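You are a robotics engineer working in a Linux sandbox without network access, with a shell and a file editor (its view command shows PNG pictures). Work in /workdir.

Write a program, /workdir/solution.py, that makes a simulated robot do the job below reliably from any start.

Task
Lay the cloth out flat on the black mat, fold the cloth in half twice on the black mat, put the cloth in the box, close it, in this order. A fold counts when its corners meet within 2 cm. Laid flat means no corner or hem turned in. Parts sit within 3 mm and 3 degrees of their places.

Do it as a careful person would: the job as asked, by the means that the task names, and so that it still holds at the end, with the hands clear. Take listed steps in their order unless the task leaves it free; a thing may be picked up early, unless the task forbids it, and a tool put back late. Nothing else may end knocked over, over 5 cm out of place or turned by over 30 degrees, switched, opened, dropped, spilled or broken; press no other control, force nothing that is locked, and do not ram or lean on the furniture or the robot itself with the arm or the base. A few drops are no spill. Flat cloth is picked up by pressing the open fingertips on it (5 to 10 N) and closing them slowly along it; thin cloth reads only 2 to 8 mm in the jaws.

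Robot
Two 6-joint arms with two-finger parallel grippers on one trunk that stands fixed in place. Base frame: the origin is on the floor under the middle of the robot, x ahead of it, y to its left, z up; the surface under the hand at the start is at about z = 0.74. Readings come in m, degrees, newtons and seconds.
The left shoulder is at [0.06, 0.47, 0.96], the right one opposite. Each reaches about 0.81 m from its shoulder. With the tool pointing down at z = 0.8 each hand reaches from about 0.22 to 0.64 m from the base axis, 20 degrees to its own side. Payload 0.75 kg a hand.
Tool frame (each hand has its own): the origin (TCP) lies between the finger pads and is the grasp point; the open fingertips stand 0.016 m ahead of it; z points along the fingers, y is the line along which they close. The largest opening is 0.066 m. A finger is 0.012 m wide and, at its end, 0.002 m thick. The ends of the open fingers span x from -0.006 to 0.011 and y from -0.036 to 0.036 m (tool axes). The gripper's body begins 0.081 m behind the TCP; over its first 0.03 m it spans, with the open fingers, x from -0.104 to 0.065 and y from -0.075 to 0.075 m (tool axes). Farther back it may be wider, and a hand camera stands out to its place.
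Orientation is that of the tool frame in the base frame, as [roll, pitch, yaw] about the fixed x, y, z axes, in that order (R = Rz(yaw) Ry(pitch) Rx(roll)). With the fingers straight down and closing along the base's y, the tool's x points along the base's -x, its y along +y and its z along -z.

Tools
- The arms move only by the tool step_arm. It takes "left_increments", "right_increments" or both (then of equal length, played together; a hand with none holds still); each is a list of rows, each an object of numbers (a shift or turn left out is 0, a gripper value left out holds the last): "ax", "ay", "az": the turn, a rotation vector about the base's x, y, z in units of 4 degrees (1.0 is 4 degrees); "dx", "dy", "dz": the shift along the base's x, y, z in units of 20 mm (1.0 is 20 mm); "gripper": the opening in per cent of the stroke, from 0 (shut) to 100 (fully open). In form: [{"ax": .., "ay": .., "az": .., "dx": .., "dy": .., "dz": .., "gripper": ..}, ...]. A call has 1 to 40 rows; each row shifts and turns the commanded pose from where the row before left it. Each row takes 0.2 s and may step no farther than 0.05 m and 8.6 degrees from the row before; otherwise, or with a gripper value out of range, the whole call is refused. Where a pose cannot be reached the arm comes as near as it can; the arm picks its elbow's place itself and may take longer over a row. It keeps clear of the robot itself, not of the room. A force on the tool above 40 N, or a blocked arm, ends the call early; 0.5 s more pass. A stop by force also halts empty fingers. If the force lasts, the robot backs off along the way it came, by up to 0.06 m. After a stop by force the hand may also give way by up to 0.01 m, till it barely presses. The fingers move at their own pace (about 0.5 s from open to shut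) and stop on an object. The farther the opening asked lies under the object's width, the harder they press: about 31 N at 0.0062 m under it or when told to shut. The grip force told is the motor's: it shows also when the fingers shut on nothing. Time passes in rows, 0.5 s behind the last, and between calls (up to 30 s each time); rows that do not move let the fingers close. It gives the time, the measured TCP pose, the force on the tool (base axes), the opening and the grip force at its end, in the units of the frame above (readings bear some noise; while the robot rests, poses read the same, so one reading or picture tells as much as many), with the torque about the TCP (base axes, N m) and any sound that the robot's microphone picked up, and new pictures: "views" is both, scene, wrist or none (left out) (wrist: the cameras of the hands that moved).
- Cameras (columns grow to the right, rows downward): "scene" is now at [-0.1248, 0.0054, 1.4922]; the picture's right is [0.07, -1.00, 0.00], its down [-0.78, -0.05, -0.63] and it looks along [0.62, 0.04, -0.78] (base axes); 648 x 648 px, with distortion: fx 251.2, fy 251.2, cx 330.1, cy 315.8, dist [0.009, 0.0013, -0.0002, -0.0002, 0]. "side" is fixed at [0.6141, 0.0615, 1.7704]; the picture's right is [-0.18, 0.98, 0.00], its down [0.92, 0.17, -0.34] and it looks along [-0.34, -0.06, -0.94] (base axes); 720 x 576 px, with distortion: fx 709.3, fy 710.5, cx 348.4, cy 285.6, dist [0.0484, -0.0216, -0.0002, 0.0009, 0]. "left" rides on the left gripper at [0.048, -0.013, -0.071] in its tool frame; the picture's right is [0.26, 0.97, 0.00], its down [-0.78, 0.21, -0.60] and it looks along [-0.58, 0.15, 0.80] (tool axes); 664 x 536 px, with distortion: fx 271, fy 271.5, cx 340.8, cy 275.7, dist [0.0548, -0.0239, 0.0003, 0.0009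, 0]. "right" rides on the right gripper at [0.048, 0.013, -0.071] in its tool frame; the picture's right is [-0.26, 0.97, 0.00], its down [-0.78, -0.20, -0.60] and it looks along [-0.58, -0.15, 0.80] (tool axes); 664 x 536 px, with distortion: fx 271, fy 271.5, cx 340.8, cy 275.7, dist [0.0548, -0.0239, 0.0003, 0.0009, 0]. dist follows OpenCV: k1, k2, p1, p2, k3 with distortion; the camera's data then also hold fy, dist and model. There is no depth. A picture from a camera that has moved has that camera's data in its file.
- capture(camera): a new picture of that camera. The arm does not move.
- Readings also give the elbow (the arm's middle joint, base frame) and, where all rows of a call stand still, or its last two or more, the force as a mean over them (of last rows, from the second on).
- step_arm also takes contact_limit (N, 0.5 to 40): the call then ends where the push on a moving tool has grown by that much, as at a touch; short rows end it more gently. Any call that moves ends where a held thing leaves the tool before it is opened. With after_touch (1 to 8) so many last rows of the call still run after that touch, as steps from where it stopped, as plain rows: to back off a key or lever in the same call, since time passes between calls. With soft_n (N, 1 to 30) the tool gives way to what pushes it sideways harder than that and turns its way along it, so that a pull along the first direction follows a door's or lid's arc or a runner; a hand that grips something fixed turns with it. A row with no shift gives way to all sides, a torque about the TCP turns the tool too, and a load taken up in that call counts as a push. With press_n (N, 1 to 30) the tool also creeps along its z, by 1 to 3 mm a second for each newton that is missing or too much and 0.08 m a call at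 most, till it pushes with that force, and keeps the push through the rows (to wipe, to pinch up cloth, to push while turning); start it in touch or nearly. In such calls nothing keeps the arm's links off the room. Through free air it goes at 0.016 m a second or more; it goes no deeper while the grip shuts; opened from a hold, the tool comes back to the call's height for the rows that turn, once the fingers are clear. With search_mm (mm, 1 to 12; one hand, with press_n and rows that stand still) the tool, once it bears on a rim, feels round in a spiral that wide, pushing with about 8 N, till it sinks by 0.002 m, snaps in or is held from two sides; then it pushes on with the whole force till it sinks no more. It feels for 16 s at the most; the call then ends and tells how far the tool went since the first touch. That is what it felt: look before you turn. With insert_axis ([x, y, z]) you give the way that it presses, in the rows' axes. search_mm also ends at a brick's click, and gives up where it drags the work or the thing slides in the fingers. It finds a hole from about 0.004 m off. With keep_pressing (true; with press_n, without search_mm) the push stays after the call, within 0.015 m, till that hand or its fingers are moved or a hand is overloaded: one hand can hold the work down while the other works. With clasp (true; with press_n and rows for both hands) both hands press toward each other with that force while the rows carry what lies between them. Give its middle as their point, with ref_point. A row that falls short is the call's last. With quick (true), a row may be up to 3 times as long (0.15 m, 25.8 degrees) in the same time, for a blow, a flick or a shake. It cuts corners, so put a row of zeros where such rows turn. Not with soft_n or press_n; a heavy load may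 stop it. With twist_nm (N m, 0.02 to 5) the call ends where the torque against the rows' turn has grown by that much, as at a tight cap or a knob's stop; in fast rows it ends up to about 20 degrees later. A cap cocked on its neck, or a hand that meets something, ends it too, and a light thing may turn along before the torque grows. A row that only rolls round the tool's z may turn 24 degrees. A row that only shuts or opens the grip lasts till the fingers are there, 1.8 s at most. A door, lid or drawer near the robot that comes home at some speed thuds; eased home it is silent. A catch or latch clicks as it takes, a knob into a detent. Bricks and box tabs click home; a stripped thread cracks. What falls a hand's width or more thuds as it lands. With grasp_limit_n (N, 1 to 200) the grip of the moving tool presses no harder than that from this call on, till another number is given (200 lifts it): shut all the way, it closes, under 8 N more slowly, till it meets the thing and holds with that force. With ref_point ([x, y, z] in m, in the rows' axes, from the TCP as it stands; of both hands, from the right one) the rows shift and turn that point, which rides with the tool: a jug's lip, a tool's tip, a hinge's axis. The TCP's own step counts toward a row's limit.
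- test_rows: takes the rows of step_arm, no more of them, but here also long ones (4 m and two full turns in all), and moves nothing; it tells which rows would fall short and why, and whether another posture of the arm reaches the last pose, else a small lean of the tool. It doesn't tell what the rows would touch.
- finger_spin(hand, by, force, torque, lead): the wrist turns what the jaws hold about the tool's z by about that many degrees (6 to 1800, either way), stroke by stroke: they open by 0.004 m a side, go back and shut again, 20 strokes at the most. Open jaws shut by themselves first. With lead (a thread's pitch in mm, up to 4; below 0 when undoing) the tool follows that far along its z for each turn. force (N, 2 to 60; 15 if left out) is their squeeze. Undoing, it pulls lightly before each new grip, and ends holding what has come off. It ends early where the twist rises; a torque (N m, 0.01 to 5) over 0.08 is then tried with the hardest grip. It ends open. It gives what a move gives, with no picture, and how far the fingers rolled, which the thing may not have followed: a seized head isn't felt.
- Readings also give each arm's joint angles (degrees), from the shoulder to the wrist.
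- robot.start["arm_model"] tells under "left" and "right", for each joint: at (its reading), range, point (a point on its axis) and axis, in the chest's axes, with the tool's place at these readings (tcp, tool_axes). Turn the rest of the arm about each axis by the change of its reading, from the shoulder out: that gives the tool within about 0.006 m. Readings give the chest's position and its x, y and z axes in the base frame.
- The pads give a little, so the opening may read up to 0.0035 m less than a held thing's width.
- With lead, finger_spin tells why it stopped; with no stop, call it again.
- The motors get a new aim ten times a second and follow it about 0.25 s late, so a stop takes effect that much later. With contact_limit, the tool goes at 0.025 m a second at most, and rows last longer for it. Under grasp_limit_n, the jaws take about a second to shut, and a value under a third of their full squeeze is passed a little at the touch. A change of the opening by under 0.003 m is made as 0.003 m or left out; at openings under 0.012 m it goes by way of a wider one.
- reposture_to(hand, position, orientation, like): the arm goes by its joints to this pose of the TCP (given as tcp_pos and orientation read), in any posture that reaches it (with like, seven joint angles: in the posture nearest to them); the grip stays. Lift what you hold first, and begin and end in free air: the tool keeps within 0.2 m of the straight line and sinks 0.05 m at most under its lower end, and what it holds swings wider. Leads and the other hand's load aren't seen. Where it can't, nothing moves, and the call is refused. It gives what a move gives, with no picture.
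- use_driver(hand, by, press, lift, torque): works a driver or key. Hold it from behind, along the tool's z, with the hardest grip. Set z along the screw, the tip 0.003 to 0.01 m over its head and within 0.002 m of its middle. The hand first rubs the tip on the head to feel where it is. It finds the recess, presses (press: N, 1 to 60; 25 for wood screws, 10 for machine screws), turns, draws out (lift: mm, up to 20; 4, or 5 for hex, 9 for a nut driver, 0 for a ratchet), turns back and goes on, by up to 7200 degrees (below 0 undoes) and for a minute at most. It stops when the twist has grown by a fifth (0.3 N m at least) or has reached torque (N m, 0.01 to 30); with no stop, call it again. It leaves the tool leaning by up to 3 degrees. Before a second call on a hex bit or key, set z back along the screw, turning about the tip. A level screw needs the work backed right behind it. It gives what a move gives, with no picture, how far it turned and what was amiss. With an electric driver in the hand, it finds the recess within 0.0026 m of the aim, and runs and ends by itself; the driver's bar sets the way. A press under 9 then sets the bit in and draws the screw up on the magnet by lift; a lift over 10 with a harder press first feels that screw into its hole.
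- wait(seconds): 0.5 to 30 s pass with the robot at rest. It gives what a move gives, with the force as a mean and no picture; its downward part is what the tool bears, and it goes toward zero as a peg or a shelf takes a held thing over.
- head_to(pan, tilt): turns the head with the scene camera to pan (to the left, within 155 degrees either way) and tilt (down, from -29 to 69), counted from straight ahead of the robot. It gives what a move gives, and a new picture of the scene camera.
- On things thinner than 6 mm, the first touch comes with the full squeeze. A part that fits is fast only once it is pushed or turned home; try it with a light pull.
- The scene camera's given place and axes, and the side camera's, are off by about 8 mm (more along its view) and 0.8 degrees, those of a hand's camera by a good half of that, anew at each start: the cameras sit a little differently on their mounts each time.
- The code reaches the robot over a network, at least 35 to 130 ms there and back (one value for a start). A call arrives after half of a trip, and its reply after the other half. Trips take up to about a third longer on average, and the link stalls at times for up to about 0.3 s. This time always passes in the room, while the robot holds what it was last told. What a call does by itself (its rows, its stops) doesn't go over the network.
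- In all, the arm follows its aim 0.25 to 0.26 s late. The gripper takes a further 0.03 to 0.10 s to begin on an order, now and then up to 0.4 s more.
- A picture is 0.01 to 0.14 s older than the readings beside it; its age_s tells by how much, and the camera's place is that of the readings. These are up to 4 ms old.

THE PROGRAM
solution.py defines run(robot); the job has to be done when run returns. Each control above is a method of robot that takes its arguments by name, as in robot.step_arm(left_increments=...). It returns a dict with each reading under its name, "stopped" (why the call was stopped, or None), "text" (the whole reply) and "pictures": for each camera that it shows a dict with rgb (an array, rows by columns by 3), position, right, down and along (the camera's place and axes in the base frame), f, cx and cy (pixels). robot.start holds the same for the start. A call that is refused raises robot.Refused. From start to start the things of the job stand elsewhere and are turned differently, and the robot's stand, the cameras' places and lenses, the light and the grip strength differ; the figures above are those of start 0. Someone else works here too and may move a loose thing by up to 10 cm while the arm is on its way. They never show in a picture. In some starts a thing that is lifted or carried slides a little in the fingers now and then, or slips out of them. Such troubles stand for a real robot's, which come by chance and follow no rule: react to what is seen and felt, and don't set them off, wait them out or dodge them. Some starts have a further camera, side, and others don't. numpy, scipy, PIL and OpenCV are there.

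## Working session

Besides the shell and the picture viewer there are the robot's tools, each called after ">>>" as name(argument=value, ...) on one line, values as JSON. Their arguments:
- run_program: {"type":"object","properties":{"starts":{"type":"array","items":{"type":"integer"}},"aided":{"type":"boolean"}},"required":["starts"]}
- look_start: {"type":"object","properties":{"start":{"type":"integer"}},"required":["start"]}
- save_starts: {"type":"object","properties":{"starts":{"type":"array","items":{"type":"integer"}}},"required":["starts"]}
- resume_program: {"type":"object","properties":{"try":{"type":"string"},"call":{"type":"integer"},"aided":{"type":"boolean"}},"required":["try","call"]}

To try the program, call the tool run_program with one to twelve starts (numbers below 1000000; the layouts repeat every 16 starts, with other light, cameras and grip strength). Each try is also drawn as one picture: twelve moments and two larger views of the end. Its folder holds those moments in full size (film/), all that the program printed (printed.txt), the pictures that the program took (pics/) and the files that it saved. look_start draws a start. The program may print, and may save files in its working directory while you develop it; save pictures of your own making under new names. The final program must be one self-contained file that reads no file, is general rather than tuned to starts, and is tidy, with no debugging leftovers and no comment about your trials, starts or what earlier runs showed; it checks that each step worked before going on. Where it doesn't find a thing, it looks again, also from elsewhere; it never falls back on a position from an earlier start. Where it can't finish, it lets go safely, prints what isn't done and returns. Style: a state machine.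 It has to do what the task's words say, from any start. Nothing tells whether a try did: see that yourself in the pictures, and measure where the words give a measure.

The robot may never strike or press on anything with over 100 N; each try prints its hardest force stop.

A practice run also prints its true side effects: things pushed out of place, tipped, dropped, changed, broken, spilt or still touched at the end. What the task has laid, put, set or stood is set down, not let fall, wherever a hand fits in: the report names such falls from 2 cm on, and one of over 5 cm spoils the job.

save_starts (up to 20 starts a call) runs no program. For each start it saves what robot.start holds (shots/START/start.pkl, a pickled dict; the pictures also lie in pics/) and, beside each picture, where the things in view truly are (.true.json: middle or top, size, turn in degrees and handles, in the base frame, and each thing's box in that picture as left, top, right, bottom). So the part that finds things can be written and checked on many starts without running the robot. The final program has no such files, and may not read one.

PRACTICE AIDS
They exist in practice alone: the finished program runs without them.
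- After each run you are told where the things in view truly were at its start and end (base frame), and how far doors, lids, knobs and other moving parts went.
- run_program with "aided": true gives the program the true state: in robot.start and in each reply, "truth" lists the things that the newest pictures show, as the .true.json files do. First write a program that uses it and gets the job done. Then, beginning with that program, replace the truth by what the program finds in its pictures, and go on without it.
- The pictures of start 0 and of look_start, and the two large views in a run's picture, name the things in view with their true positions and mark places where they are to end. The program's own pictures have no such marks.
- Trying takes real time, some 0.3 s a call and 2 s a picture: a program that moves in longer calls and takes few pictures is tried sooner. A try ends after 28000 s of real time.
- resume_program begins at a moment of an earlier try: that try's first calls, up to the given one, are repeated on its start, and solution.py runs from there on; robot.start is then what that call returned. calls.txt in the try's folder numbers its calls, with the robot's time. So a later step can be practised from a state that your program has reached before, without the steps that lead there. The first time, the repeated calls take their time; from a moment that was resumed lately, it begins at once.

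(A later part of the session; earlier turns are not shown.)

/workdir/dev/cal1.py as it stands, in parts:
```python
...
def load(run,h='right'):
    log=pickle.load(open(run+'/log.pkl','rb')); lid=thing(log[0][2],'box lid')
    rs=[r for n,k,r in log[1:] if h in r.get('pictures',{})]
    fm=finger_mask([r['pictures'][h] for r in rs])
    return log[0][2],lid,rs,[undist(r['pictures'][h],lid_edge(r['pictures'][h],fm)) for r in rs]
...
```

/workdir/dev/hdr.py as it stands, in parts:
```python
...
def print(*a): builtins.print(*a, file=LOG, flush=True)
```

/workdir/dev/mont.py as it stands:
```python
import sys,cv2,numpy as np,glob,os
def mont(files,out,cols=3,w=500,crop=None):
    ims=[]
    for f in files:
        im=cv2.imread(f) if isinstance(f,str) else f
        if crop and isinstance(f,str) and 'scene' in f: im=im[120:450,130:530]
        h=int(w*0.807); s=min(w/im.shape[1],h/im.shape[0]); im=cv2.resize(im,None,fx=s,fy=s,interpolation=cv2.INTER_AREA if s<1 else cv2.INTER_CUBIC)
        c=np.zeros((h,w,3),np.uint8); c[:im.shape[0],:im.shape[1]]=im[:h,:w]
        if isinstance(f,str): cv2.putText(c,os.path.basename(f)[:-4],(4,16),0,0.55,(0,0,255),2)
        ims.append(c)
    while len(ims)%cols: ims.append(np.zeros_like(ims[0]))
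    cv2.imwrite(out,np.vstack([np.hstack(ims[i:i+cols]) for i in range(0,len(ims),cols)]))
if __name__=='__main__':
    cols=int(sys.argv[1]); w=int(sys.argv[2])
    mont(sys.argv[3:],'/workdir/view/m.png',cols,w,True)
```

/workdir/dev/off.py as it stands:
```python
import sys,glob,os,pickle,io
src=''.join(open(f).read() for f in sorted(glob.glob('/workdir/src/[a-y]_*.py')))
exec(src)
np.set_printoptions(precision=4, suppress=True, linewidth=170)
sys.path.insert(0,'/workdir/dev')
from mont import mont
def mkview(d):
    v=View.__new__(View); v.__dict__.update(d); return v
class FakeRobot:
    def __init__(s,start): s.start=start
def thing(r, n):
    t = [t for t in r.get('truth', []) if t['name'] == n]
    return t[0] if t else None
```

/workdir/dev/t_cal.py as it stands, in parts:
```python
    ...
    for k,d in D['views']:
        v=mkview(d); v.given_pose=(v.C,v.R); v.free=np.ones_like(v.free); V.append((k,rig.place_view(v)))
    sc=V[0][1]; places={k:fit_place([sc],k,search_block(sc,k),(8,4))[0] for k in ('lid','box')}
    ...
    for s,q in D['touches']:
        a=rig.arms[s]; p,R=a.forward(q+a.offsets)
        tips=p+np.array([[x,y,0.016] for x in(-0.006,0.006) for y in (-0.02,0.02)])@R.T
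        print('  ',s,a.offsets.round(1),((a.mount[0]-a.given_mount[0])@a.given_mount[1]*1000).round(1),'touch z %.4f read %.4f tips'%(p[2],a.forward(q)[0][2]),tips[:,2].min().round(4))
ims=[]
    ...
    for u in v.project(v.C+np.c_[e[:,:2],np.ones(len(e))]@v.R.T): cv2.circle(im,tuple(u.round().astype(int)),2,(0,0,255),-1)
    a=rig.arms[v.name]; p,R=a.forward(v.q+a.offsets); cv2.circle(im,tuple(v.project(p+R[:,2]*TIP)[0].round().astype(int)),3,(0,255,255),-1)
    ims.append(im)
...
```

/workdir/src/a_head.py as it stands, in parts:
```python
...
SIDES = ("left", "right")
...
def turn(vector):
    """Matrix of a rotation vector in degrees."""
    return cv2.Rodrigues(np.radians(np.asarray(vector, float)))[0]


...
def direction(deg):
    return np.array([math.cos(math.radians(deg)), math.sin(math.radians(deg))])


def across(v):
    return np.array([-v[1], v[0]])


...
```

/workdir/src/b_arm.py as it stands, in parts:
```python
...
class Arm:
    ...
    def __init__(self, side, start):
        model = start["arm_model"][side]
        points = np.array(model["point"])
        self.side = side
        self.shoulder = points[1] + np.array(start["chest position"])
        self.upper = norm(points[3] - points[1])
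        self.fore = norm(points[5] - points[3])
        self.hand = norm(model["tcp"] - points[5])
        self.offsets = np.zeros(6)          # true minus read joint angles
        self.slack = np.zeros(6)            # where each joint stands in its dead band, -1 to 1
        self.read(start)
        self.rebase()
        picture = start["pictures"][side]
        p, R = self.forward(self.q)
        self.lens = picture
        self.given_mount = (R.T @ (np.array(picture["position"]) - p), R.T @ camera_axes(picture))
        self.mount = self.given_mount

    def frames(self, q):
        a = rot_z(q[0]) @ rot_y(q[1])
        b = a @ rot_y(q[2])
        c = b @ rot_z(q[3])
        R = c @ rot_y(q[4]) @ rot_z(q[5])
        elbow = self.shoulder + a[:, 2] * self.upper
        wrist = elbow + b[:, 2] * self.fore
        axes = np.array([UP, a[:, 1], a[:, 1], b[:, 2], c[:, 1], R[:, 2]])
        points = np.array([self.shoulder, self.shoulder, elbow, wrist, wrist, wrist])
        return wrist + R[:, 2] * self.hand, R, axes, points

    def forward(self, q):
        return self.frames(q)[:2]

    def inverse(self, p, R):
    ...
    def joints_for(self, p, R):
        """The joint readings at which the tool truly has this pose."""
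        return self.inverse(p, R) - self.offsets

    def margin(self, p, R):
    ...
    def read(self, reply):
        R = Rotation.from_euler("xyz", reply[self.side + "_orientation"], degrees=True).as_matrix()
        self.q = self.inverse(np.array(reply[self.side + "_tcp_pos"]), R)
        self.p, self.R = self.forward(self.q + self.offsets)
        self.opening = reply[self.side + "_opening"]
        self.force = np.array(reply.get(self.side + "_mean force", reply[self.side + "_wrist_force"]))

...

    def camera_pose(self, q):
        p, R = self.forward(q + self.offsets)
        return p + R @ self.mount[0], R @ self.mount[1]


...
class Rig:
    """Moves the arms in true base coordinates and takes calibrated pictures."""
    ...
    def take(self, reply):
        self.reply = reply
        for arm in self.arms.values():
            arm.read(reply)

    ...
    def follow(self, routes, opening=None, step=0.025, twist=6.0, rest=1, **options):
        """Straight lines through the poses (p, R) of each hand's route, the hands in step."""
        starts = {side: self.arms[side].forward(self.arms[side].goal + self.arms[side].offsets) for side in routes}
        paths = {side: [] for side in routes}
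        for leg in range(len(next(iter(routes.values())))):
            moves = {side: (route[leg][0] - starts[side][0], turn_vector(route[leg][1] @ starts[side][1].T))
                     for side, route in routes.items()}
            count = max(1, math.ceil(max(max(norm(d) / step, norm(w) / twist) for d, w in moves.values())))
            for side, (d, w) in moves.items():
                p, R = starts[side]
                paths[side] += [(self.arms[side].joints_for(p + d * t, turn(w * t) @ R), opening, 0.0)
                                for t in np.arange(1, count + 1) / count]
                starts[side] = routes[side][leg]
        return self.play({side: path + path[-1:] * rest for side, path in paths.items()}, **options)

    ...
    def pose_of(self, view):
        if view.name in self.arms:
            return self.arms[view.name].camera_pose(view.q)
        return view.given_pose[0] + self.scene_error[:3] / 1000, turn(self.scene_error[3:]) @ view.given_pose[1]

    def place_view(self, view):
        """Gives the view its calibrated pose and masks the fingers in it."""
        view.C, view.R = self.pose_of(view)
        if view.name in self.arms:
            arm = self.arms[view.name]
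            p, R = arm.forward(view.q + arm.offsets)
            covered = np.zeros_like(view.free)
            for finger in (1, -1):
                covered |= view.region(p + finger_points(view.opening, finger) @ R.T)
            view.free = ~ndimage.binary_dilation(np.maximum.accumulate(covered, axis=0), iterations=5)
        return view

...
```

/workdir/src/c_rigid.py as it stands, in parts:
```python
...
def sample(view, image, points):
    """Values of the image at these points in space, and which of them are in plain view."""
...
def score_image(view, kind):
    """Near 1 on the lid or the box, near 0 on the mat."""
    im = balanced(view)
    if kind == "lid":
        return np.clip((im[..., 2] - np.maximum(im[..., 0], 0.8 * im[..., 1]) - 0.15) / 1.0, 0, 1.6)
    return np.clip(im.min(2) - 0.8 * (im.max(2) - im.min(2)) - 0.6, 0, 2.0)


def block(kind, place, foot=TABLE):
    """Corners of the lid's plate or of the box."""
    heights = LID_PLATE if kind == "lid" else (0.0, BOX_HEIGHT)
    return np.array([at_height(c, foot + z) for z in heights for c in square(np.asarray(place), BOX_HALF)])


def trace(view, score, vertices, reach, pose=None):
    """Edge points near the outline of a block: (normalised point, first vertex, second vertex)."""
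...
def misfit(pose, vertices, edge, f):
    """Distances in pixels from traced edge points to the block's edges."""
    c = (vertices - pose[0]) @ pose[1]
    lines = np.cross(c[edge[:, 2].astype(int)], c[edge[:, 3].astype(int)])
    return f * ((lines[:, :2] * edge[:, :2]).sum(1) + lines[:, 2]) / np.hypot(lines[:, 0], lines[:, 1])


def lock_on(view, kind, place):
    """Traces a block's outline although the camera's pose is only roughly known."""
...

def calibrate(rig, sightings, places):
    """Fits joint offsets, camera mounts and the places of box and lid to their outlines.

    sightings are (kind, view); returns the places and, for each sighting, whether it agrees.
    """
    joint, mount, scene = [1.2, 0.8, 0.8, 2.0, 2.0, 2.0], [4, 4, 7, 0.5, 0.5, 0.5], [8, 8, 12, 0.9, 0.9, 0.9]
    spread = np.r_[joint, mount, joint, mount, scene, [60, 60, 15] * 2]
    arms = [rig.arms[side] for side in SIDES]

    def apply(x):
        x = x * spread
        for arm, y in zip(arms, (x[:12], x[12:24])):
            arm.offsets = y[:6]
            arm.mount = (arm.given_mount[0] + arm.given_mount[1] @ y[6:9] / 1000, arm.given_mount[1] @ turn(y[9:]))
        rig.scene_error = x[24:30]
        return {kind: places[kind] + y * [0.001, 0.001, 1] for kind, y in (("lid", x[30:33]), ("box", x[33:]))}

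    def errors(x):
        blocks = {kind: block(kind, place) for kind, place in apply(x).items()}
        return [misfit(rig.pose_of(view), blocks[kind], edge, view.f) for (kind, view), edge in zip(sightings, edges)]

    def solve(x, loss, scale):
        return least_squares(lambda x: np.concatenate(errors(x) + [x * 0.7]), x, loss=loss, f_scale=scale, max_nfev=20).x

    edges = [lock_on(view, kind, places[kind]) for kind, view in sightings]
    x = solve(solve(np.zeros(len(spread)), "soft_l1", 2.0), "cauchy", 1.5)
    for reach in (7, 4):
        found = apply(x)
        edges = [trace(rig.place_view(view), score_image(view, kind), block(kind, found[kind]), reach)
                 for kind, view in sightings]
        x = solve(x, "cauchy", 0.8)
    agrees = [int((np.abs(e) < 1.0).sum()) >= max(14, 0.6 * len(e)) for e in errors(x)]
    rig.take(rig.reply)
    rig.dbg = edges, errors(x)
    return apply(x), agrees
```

```bash
cd /workdir; cat > dev/t_model.py <<'E'
exec(open('/workdir/dev/off.py').read())
groups={'off':[1.2,.8,.8,2,2,2],'mount':[4,4,7,.5,.5,.5],'base':[8,8,8],'tilt':[.5,.5],'len':[3,3],'grav':[1,1,1,1],'scale':[1]*6,'place':[.4,.4,.3]*2,'size':[1,1,1,1]}
for run in sys.argv[1:]:
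    D=pickle.load(open(run+'/views.pkl','rb')); rig=Rig(FakeRobot(D['start']))
    T={k:np.r_[thing(D['start'],n)['centre'][:2],thing(D['start'],n)['yaw']] for k,n in (('lid','box lid'),('box','cloth box'))}
    for side in SIDES:
        a=rig.arms[side]; S=[(k,mkview(d)) for k,d in D['views'] if d['name']==side]; sh=a.shoulder.copy(); L=(a.upper,a.fore)
        def model(use,x):
            P={g:np.zeros(len(v)) for g,v in groups.items()}; i=0
            for g in use: n=len(groups[g]); P[g]=x[i:i+n]*groups[g]; i+=n
            return P
        def tool(P,q):
            s1,s2,s3=np.sin(np.radians([q[1],q[1]+q[2],q[1]+q[2]+q[4]])); g=P['grav']
            a.upper,a.fore=L[0]+P['len'][0]/1000,L[1]+P['len'][1]/1000
            p,R=a.forward(q+P['off']+[0,g[0]*s1+g[1]*s2,g[2]*s2,0,g[3]*s3,0]+P['scale']*(q-[0,20,80,0,60,0])/57.3)
            B=turn([*P['tilt'],0]); return sh+P['base']/1000+B@(p-sh),B@R
        def pose(P,v):
            p,R=tool(P,v.q); m=a.given_mount
            return p+R@(m[0]+m[1]@P['mount'][:3]/1000),R@m[1]@turn(P['mount'][3:])
        def blocks(P):
            B={}
            for j,k in enumerate(('lid','box')):
                b=block(k,T[k]+P['place'][3*j:3*j+3]*[.001,.001,1]); c=b.mean(0); b[:,:2]+=(b-c)[:,:2]/0.108*P['size'][2*j]/1000; b[:,2]+=P['size'][2*j+1]/1000; B[k]=b
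            return B
        def errs(use,x):
            P=model(use,x); B=blocks(P); return [misfit(pose(P,v),B[k],e,v.f) for (k,v),e in zip(S,E)]
        def solve(use,x,sc):
            n=sum(len(groups[g]) for g in use); x=np.r_[x,np.zeros(n-len(x))]
            return least_squares(lambda x:np.concatenate(errs(use,x)+[x*0.7]),x,loss='cauchy',f_scale=sc,max_nfev=25).x
        E=[lock_on(v,k,T[k])[::2] for k,v in S]; use=['off','mount','place','base']; x=solve(use,solve(use,[],10),2)
        for reach in (7,4):
            P=model(use,x); B=blocks(P); E=[trace(v,score_image(v,k),B[k],reach,pose(P,v))[::2] for k,v in S]; x=solve(use,x,.8)
        print(run,side)
        for extra in ([],['base'],['grav'],['len'],['tilt'],['scale'],['size'],['base','size','grav']):
            use=['off','mount','place']+extra; y=solve(use,solve(use,x[:18],3),.8); P=model(use,y); e=np.concatenate(errs(use,y))
            tz=[(lambda p,R:(p+np.array([[u,0,0.016] for u in(-0.006,0.006)])@R.T)[:,2].min())(*tool(P,q)) for s,q in D['touches'] if s==side]
            print('  %.3f'%np.sqrt(np.mean(np.minimum(e**2,2))),extra,np.concatenate([P[g] for g in extra] or [[]]).round(1),'off',P['off'].round(1),'pl',P['place'].round(1),'tz',((np.array(tz)-.74)*1000).round(1))
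E
(python3 dev/t_model.py runs/009_start13 > /tmp/a.txt & python3 dev/t_model.py runs/009_start22 > /tmp/b.txt; wait); cat /tmp/a.txt /tmp/b.txt
```

```text
runs/009_start13 left
  0.524 [] [] off [ 2.  -0.7  0.4 -4.6 -2.8 -1.5] pl [20.1 -1.4  0.8 12.6  0.1  1. ] tz [ 1.1 23.4]
  0.510 ['base'] [-11.2   5.5  -5.9] off [ 1.3 -0.7 -0.2 -4.6 -2.3 -1.4] pl [-0.  -2.1  0.1  0.   0.1  0.2] tz [-2.4 20.3]
  0.451 ['grav'] [-0.7  1.7 -1.3 -0.7] off [ 2.  -0.3  0.3 -4.6 -2.6 -1.4] pl [21.6 -0.3  0.8 16.2  0.2  1. ] tz [-3.6 18.4]
  0.518 ['len'] [-0.9  0.1] off [ 0.5 -0.7  0.4 -4.6 -2.8 -1.5] pl [  0.1 -15.6  -0.6   7.1 -11.8  -0.5] tz [ 0.4 22.9]
  0.478 ['tilt'] [-0.   0.8] off [ 1.2 -1.  -0.  -4.6 -2.4 -1.2] pl [  8.4 -10.2   0.    8.8  -6.4  -0. ] tz [ 2.4 25.5]
  0.486 ['scale'] [-0.1 -0.3  0.2  0.6  0.4  0. ] off [ 2.   0.7 -0.7 -4.6 -2.9 -1.4] pl [22.2 -0.2  0.9 15.8  0.1  0.9] tz [-5.2 17.5]
  0.499 ['size'] [-0.9  0.9  0.1  2.5] off [ 0.6 -0.3 -0.2 -4.7 -2.4 -1.4] pl [  0.1 -12.8  -0.5   7.8 -11.   -0.4] tz [ 0.2 22.2]
  0.420 ['base', 'size', 'grav'] [-14.1   3.1  -3.9  -0.4   0.2   0.4  -0.1  -0.6   1.9  -1.6  -0.7] off [ 1.6 -0.7  0.3 -4.6 -2.2 -1.4] pl [-0.1  0.1  0.3  0.1 -0.1  0.5] tz [-5.7 16.4]
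runs/009_start13 right
  0.311 [] [] off [-0.1  0.4 -0.6  0.4 -1.6  2.5] pl [ 7.3 -0.1  0.1  8.   2.   0.1] tz [ 0.2 18.1]
  0.302 ['base'] [-7.4 -0.6 -2.9] off [-0.1  0.4 -0.8  0.4 -1.5  2.5] pl [-0.  -0.1  0.2  0.   1.8  0.1] tz [-1.5 16.6]
  0.302 ['grav'] [ 0.1  0.7 -0.8  0.3] off [-0.1 -0.6  0.2  0.4 -1.6  2.6] pl [ 7.6 -0.1  0.1  8.   1.8  0. ] tz [ 2.2 20. ]
  0.308 ['len'] [0.7 0.2] off [-0.2  0.4 -0.6  0.4 -1.6  2.5] pl [ 8.1 -0.1  0.1  8.8  2.6  0.1] tz [ 0.5 18.3]
  0.294 ['tilt'] [-0.  -0.3] off [-0.1  0.4 -0.4  0.4 -1.7  2.6] pl [ 7.7  0.1  0.2  7.4 -0.1  0.3] tz [-0.1 17.4]
  0.307 ['scale'] [ 0.4  0.2  0.1 -2.1  0.3  0. ] off [-0.1  0.1 -0.   0.4 -1.8  2.5] pl [3.7 0.2 0.3 0.4 2.2 0.6] tz [-0.9 16.6]
  0.278 ['size'] [-0.   1.7  1.5  5.3] off [ 0.2  0.1 -0.5  0.4 -1.6  2.5] pl [6.4 3.9 0.5 0.1 0.  0.4] tz [ 2.4 20.7]
  0.263 ['base', 'size', 'grav'] [-8.4  1.1 -2.8  0.1 -0.3 -0.3  3.3 -0.1  0.8 -0.8 -0.1] off [-0.3 -0.6  0.1  0.4 -1.4  2.5] pl [ 0.   0.  -0.  -0.  -0.  -0.1] tz [ 0.4 18.7]
runs/009_start22 left
  0.359 [] [] off [ 0.2 -0.2  0.1  0.1  1.1  1.5] pl [ 0.  -0.8  0.8 -2.8  1.1  0.7] tz [ 1.3 13.3]
  0.346 ['base'] [ 3.3  0.6 -1.6] off [-0.  -0.2 -0.   0.1  1.2  1.5] pl [-0.  -1.8  0.6  0.   0.1  0.4] tz [ 0.4 12.5]
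  0.324 ['grav'] [-0.2 -1.3  1.1 -0.3] off [ 0.2  1.7 -1.3  0.1  1.2  1.5] pl [-0.1 -1.7  0.8 -2.2  0.6  0.6] tz [-1.9 10.4]
  0.359 ['len'] [-0.4 -0.2] off [ 0.2 -0.2  0.1  0.1  1.1  1.5] pl [-0.  -0.1  0.8 -2.9  1.3  0.7] tz [ 1.1 13.2]
  0.319 ['tilt'] [0.1 0.5] off [ 0.3 -0.4 -0.1  0.1  1.2  1.6] pl [ 0.  -0.6  1.  -3.   1.5  0.7] tz [ 1.4 13.7]
  0.325 ['scale'] [-0.1 -0.1  0.1  1.2  0.2  0. ] off [ 0.1  0.1 -0.   0.1  0.9  1.5] pl [-0.  -1.4  0.8 -2.6  0.3  0.6] tz [-0.7 11.4]
  0.339 ['size'] [-0.1  3.1  0.2  1.7] off [ 0.2 -0.3  0.   0.1  1.2  1.5] pl [ 0.  -0.2  0.8 -2.3  0.9  0.6] tz [ 2.5 14.7]
  0.305 ['base', 'size', 'grav'] [ 3.   0.8 -2.7  0.3  0.6  0.2 -0.6 -0.2 -0.9  0.5 -0.4] off [-0.   1.  -0.7  0.1  1.2  1.5] pl [-0.  -2.4  0.5  0.   0.1  0.4] tz [-2.8  9.7]
runs/009_start22 right
  0.293 [] [] off [-0.   0.1 -0.3  0.5 -2.1  2.4] pl [ 8.5 -0.1  0.6  7.9  0.   0.4] tz [-0.2 20.7]
  0.282 ['base'] [-9.   0.4 -1.5] off [-0.1  0.1 -0.5  0.5 -2.   2.4] pl [-0.  -0.1  0.6  0.   0.1  0.4] tz [-1.  20.1]
  0.290 ['grav'] [ 0.   0.2 -0.2  0.1] off [-0.1 -0.1 -0.2  0.5 -2.1  2.4] pl [ 8.9 -0.1  0.6  8.3  0.1  0.4] tz [ 0.6 21.5]
  0.291 ['len'] [ 0.1 -0.3] off [-0.   0.1 -0.3  0.5 -2.1  2.4] pl [ 8.1  0.   0.6  7.5 -0.1  0.5] tz [ 0.  20.9]
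  0.289 ['tilt'] [-0.1  0.1] off [-0.  -0.1 -0.3  0.5 -2.1  2.4] pl [ 8.5 -0.1  0.7  7.3  0.2  0.4] tz [-0.2 20.8]
  0.282 ['scale'] [ 0.1 -0.1 -0.1  0.   0.1  0. ] off [-0.   0.2 -0.2  0.5 -2.3  2.4] pl [ 8.2  0.   0.7  6.7 -0.   0.5] tz [-0.8 20.2]
  0.276 ['size'] [0.3 1.6 0.2 2.5] off [-0.1  0.  -0.4  0.6 -2.   2.4] pl [ 9.1 -0.1  0.6  8.7  0.1  0.4] tz [ 1.1 22.3]
  0.273 ['base', 'size', 'grav'] [-9.7  0.2 -2.4  0.4 -0.7  0.2  0.8 -0.   0.3 -0.2 -0. ] off [-0.2 -0.2 -0.3  0.6 -2.   2.4] pl [-0.  -0.3  0.5  0.   0.3  0.3] tz [-0.8 20.4]
```

```bash
cd /workdir; cat runs/009_start22/log.txt; python3 - <<'E'
s=open('src/c_rigid.py').read()
a=s.index("def calibrate(")
s=s[:a]+'''def calibrate(rig, sightings, places):
    """Fits the arms' and cameras' errors, and the places of box and lid, to their outlines.

    sightings are (kind, view); returns the places and, for each sighting, whether it agrees.
    """
    joint, mount, base = [1.2, 0.7, 0.7, 2.0, 2.0, 2.0], [4, 4, 7, 0.5, 0.5, 0.5], [7, 5, 3]
    spread = np.r_[joint, mount, base, joint, mount, base, [8, 8, 12, 0.9, 0.9, 0.9], [60, 60, 15] * 2]

    def apply(x):
        x = x * spread
        rig.arms["left"].correct(x[:15])
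        rig.arms["right"].correct(x[15:30])
        rig.scene_error = x[30:36]
        return {kind: places[kind] + y * [0.001, 0.001, 1] for kind, y in (("lid", x[36:39]), ("box", x[39:]))}

    def errors(x):
        blocks = {kind: block(kind, place) for kind, place in apply(x).items()}
        return [misfit(rig.pose_of(view), blocks[kind], edge, view.f) for (kind, view), edge in zip(sightings, edges)]

    def solve(x, scale):
        return least_squares(lambda x: np.concatenate(errors(x) + [x * 0.7]), x, loss="cauchy", f_scale=scale, max_nfev=15).x

    x = np.zeros(len(spread))
    apply(x)
    edges = [lock_on(rig.place_view(view), kind, places[kind])[::2]
             if view.name in ("scene", NEAREST_HAND[kind]) else np.zeros((0, 4)) for kind, view in sightings]
    for scale in (15.0, 4.0, 1.5):
        x = solve(x, scale)
    for reach, scale in ((16, 2.0), (7, 1.0), (4, 0.8)):
        found = apply(x)
        edges = [trace(rig.place_view(view), score_image(view, kind), block(kind, found[kind]), min(reach, 16 if view.q is not None else 4))
                 for kind, view in sightings]
        x = solve(x, scale)
    agrees = [int((np.abs(e) < 1.0).sum()) >= max(14, 0.6 * len(e)) for e in errors(x)]
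    rig.dbg = edges, errors(x)
    found = apply(x)
    rig.take(rig.reply)
    return found, agrees

'''
open('src/c_rigid.py','w').write(s)
s=open('src/a_head.py').read()
s=s.replace('UP = np','NEAREST_HAND = {"box": "left", "lid": "right"}\nUP = np')
open('src/a_head.py','w').write(s)
s=open('src/b_arm.py').read()
s=s.replace("""        self.offsets = np.zeros(6)          # true minus read joint angles
""","""        self.offsets = np.zeros(6)          # true minus read joint angles
        self.shift = np.zeros(3)            # true minus given place of the arm's foot
""")
s=s.replace('''    def frames(self, q):''','''    def correct(self, errors):
        """Takes joint offsets (degrees), the camera's shift and turn (mm, degrees) and the foot's shift (mm)."""
        position, axes = self.given_mount
        self.offsets = errors[:6]
        self.mount = (position + axes @ errors[6:9] / 1000, axes @ turn(errors[9:12]))
        self.shift = errors[12:15] / 1000

    def frames(self, q):''')
s=s.replace('''        return self.inverse(p, R) - self.offsets
''','''        return self.inverse(p - self.shift, R) - self.offsets

    def pose_at(self, q):
        """The true pose of the tool at these joint readings."""
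        p, R = self.forward(q + self.offsets)
        return p + self.shift, R
''')
s=s.replace("self.p, self.R = self.forward(self.q + self.offsets)","self.p, self.R = self.pose_at(self.q)")
s=s.replace("""    def camera_pose(self, q):
        p, R = self.forward(q + self.offsets)""","""    def camera_pose(self, q):
        p, R = self.pose_at(q)""")
s=s.replace("self.arms[side].forward(self.arms[side].goal + self.arms[side].offsets)","self.arms[side].pose_at(self.arms[side].goal)")
s=s.replace("p, R = arm.forward(view.q + arm.offsets)","p, R = arm.pose_at(view.q)")
open('src/b_arm.py','w').write(s)
s=open('dev/t_cal.py').read()
s=s.replace("a.forward(q+a.offsets)","a.pose_at(q)").replace("a.forward(v.q+a.offsets)","a.pose_at(v.q)").replace("'touch z","(a.shift*1000).round(1),'touch z").replace("v.given_pose=(v.C,v.R);","v.given_pose=getattr(v,'given_pose',(v.C,v.R));")
s+='''
ims=[]
for k,v,e in [x for x in S if x[0]=='lid' and x[1].name=='right'][:6]:
    g=np.stack(np.meshgrid(np.linspace(-.05,.05,400),np.linspace(-.04,.04,320)),-1).reshape(-1,2); u=direction(P['lid'][2])
    pts=np.c_[P['lid'][:2]+g[:,:1]*u+g[:,1:]*across(u),np.full(len(g),0.779)]
    im=sample(v,v.rgb,pts)[0].reshape(320,400,3)[...,::-1].astype(np.float32); im=np.clip((im-im.mean((0,1)))*3+128,0,255).astype(np.uint8).copy()
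    for t in range(0,400,40): cv2.line(im,(t,0),(t,8),(0,0,255),1); cv2.line(im,(0,t),(8,t),(0,0,255),1)
    ims.append(im)
mont(ims,'/workdir/view/m.png',3,400)
'''
open('dev/t_cal.py','w').write(s)
E
python3 dev/t_cal.py runs/008_start{0,13,20,8} | grep -v '^\[0'
```

```text
push [0.2593 0.0507 0.756 ] [-3.44  8.38 27.31]
push [ 0.2604 -0.0818  0.7703] [-2.4  6.1  2.6]
no [0.68, 0.12]
push [ 0.2611 -0.0488  0.7556] [ -6.14 -12.88  22.13]
push [0.2604 0.0786 0.7738] [0.4 0.9 2.3]
no [0.68, -0.12]
runs/008_start0 scene {'lid': array([ 4.9, -1.7,  1.2]), 'box': array([-2.1,  5.1,  0.6])}
{'lid': array([-2.6,  0.2,  0.7]), 'box': array([-3.8,  1.9,  0.1])} t 6.3 scene [ 1.2  0.1 -4.5  0.3  0.1 -0.5]
   left [ 0.2 -0.2  0.4 -0.4  0.5  0.4] [ 0.8 -3.  -0.2] [-1.3  0.7  1.7] touch z 0.7583 read 0.7564 tips 0.7422
   right [ 0.1  0.7 -0.5  0.2  1.  -1.3] [-1.   0.4  2.2] [ 0.5 -0.7  4.2] touch z 0.7589 read 0.7582 tips 0.7426
runs/008_start13 scene {'lid': array([-3. , 14.4,  0.4]), 'box': array([-1.6, 16.4,  0.3])}
{'lid': array([ 5.8, -0.4, -0. ]), 'box': array([7.3, 3.8, 0.1])} t 6.3 scene [ 5.9 -6.2  0.7 -0.3 -0.1 -0.3]
   left [ 1.  -0.7  0.1 -5.  -2.5 -1.5] [-4.7  3.2  3.6] [-1.3 14.1 -0.2] touch z 0.7595 read 0.7543 tips 0.7419
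   right [-0.1  0.4 -0.4  0.4 -1.8  2.7] [ 3.4  1.8 -1.9] [-2.4 -0.1  2.3] touch z 0.7588 read 0.7575 tips 0.742
runs/008_start20 scene {'lid': array([ -7.7, -13.9,   0.9]), 'box': array([-12.7,  -1.9,   0.6])}
{'lid': array([-1.1,  0.9,  0.7]), 'box': array([-7.1,  3.9,  0.6])} t 6.1 scene [  8.4  12.1 -10.4  -0.   -0.3  -0.1]
   left [ 0.3 -0.1  0.2  0.5  1.6 -2.9] [-2.3 -1.  -3.7] [-1.2  0.6  0.1] touch z 0.7579 read 0.7574 tips 0.7413
   right [ 0.4 -0.3 -0.2  0.7 -0.4  2.8] [ 3.4  0.8 -9. ] [-2.8 -3.2 -2.3] touch z 0.7558 read 0.7551 tips 0.7395
runs/008_start8 scene {'lid': array([ 5.1, -8.6, -0.3]), 'box': array([8.1, 0.5, 0.1])}
{'lid': array([-2.5,  1.6, -0.3]), 'box': array([-4.4,  3.2, -0.3])} t 5.5 scene [ 0.2 11.3 -2.4 -0.3  0.3  0. ]
   left [-0.4  0.1  0.1  1.8  0.3 -0.1] [-4.4  1.2 -4.7] [-2.3  0.3  0.4] touch z 0.7568 read 0.7578 tips 0.7406
   right [-0.5 -0.3 -0.1  2.6  1.8 -2.5] [-3.7 -3.7 -9.2] [ 2.4 -2.6 -0.5] touch z 0.7569 read 0.7544 tips 0.7405
numpy/_core/fromnumeric.py:3860: RuntimeWarning: Mean of empty slice.
  return _methods._mean(a, axis=axis, dtype=dtype,
numpy/_core/_methods.py:144: RuntimeWarning: invalid value encountered in scalar divide
  ret = ret.dtype.type(ret / rcount)
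```

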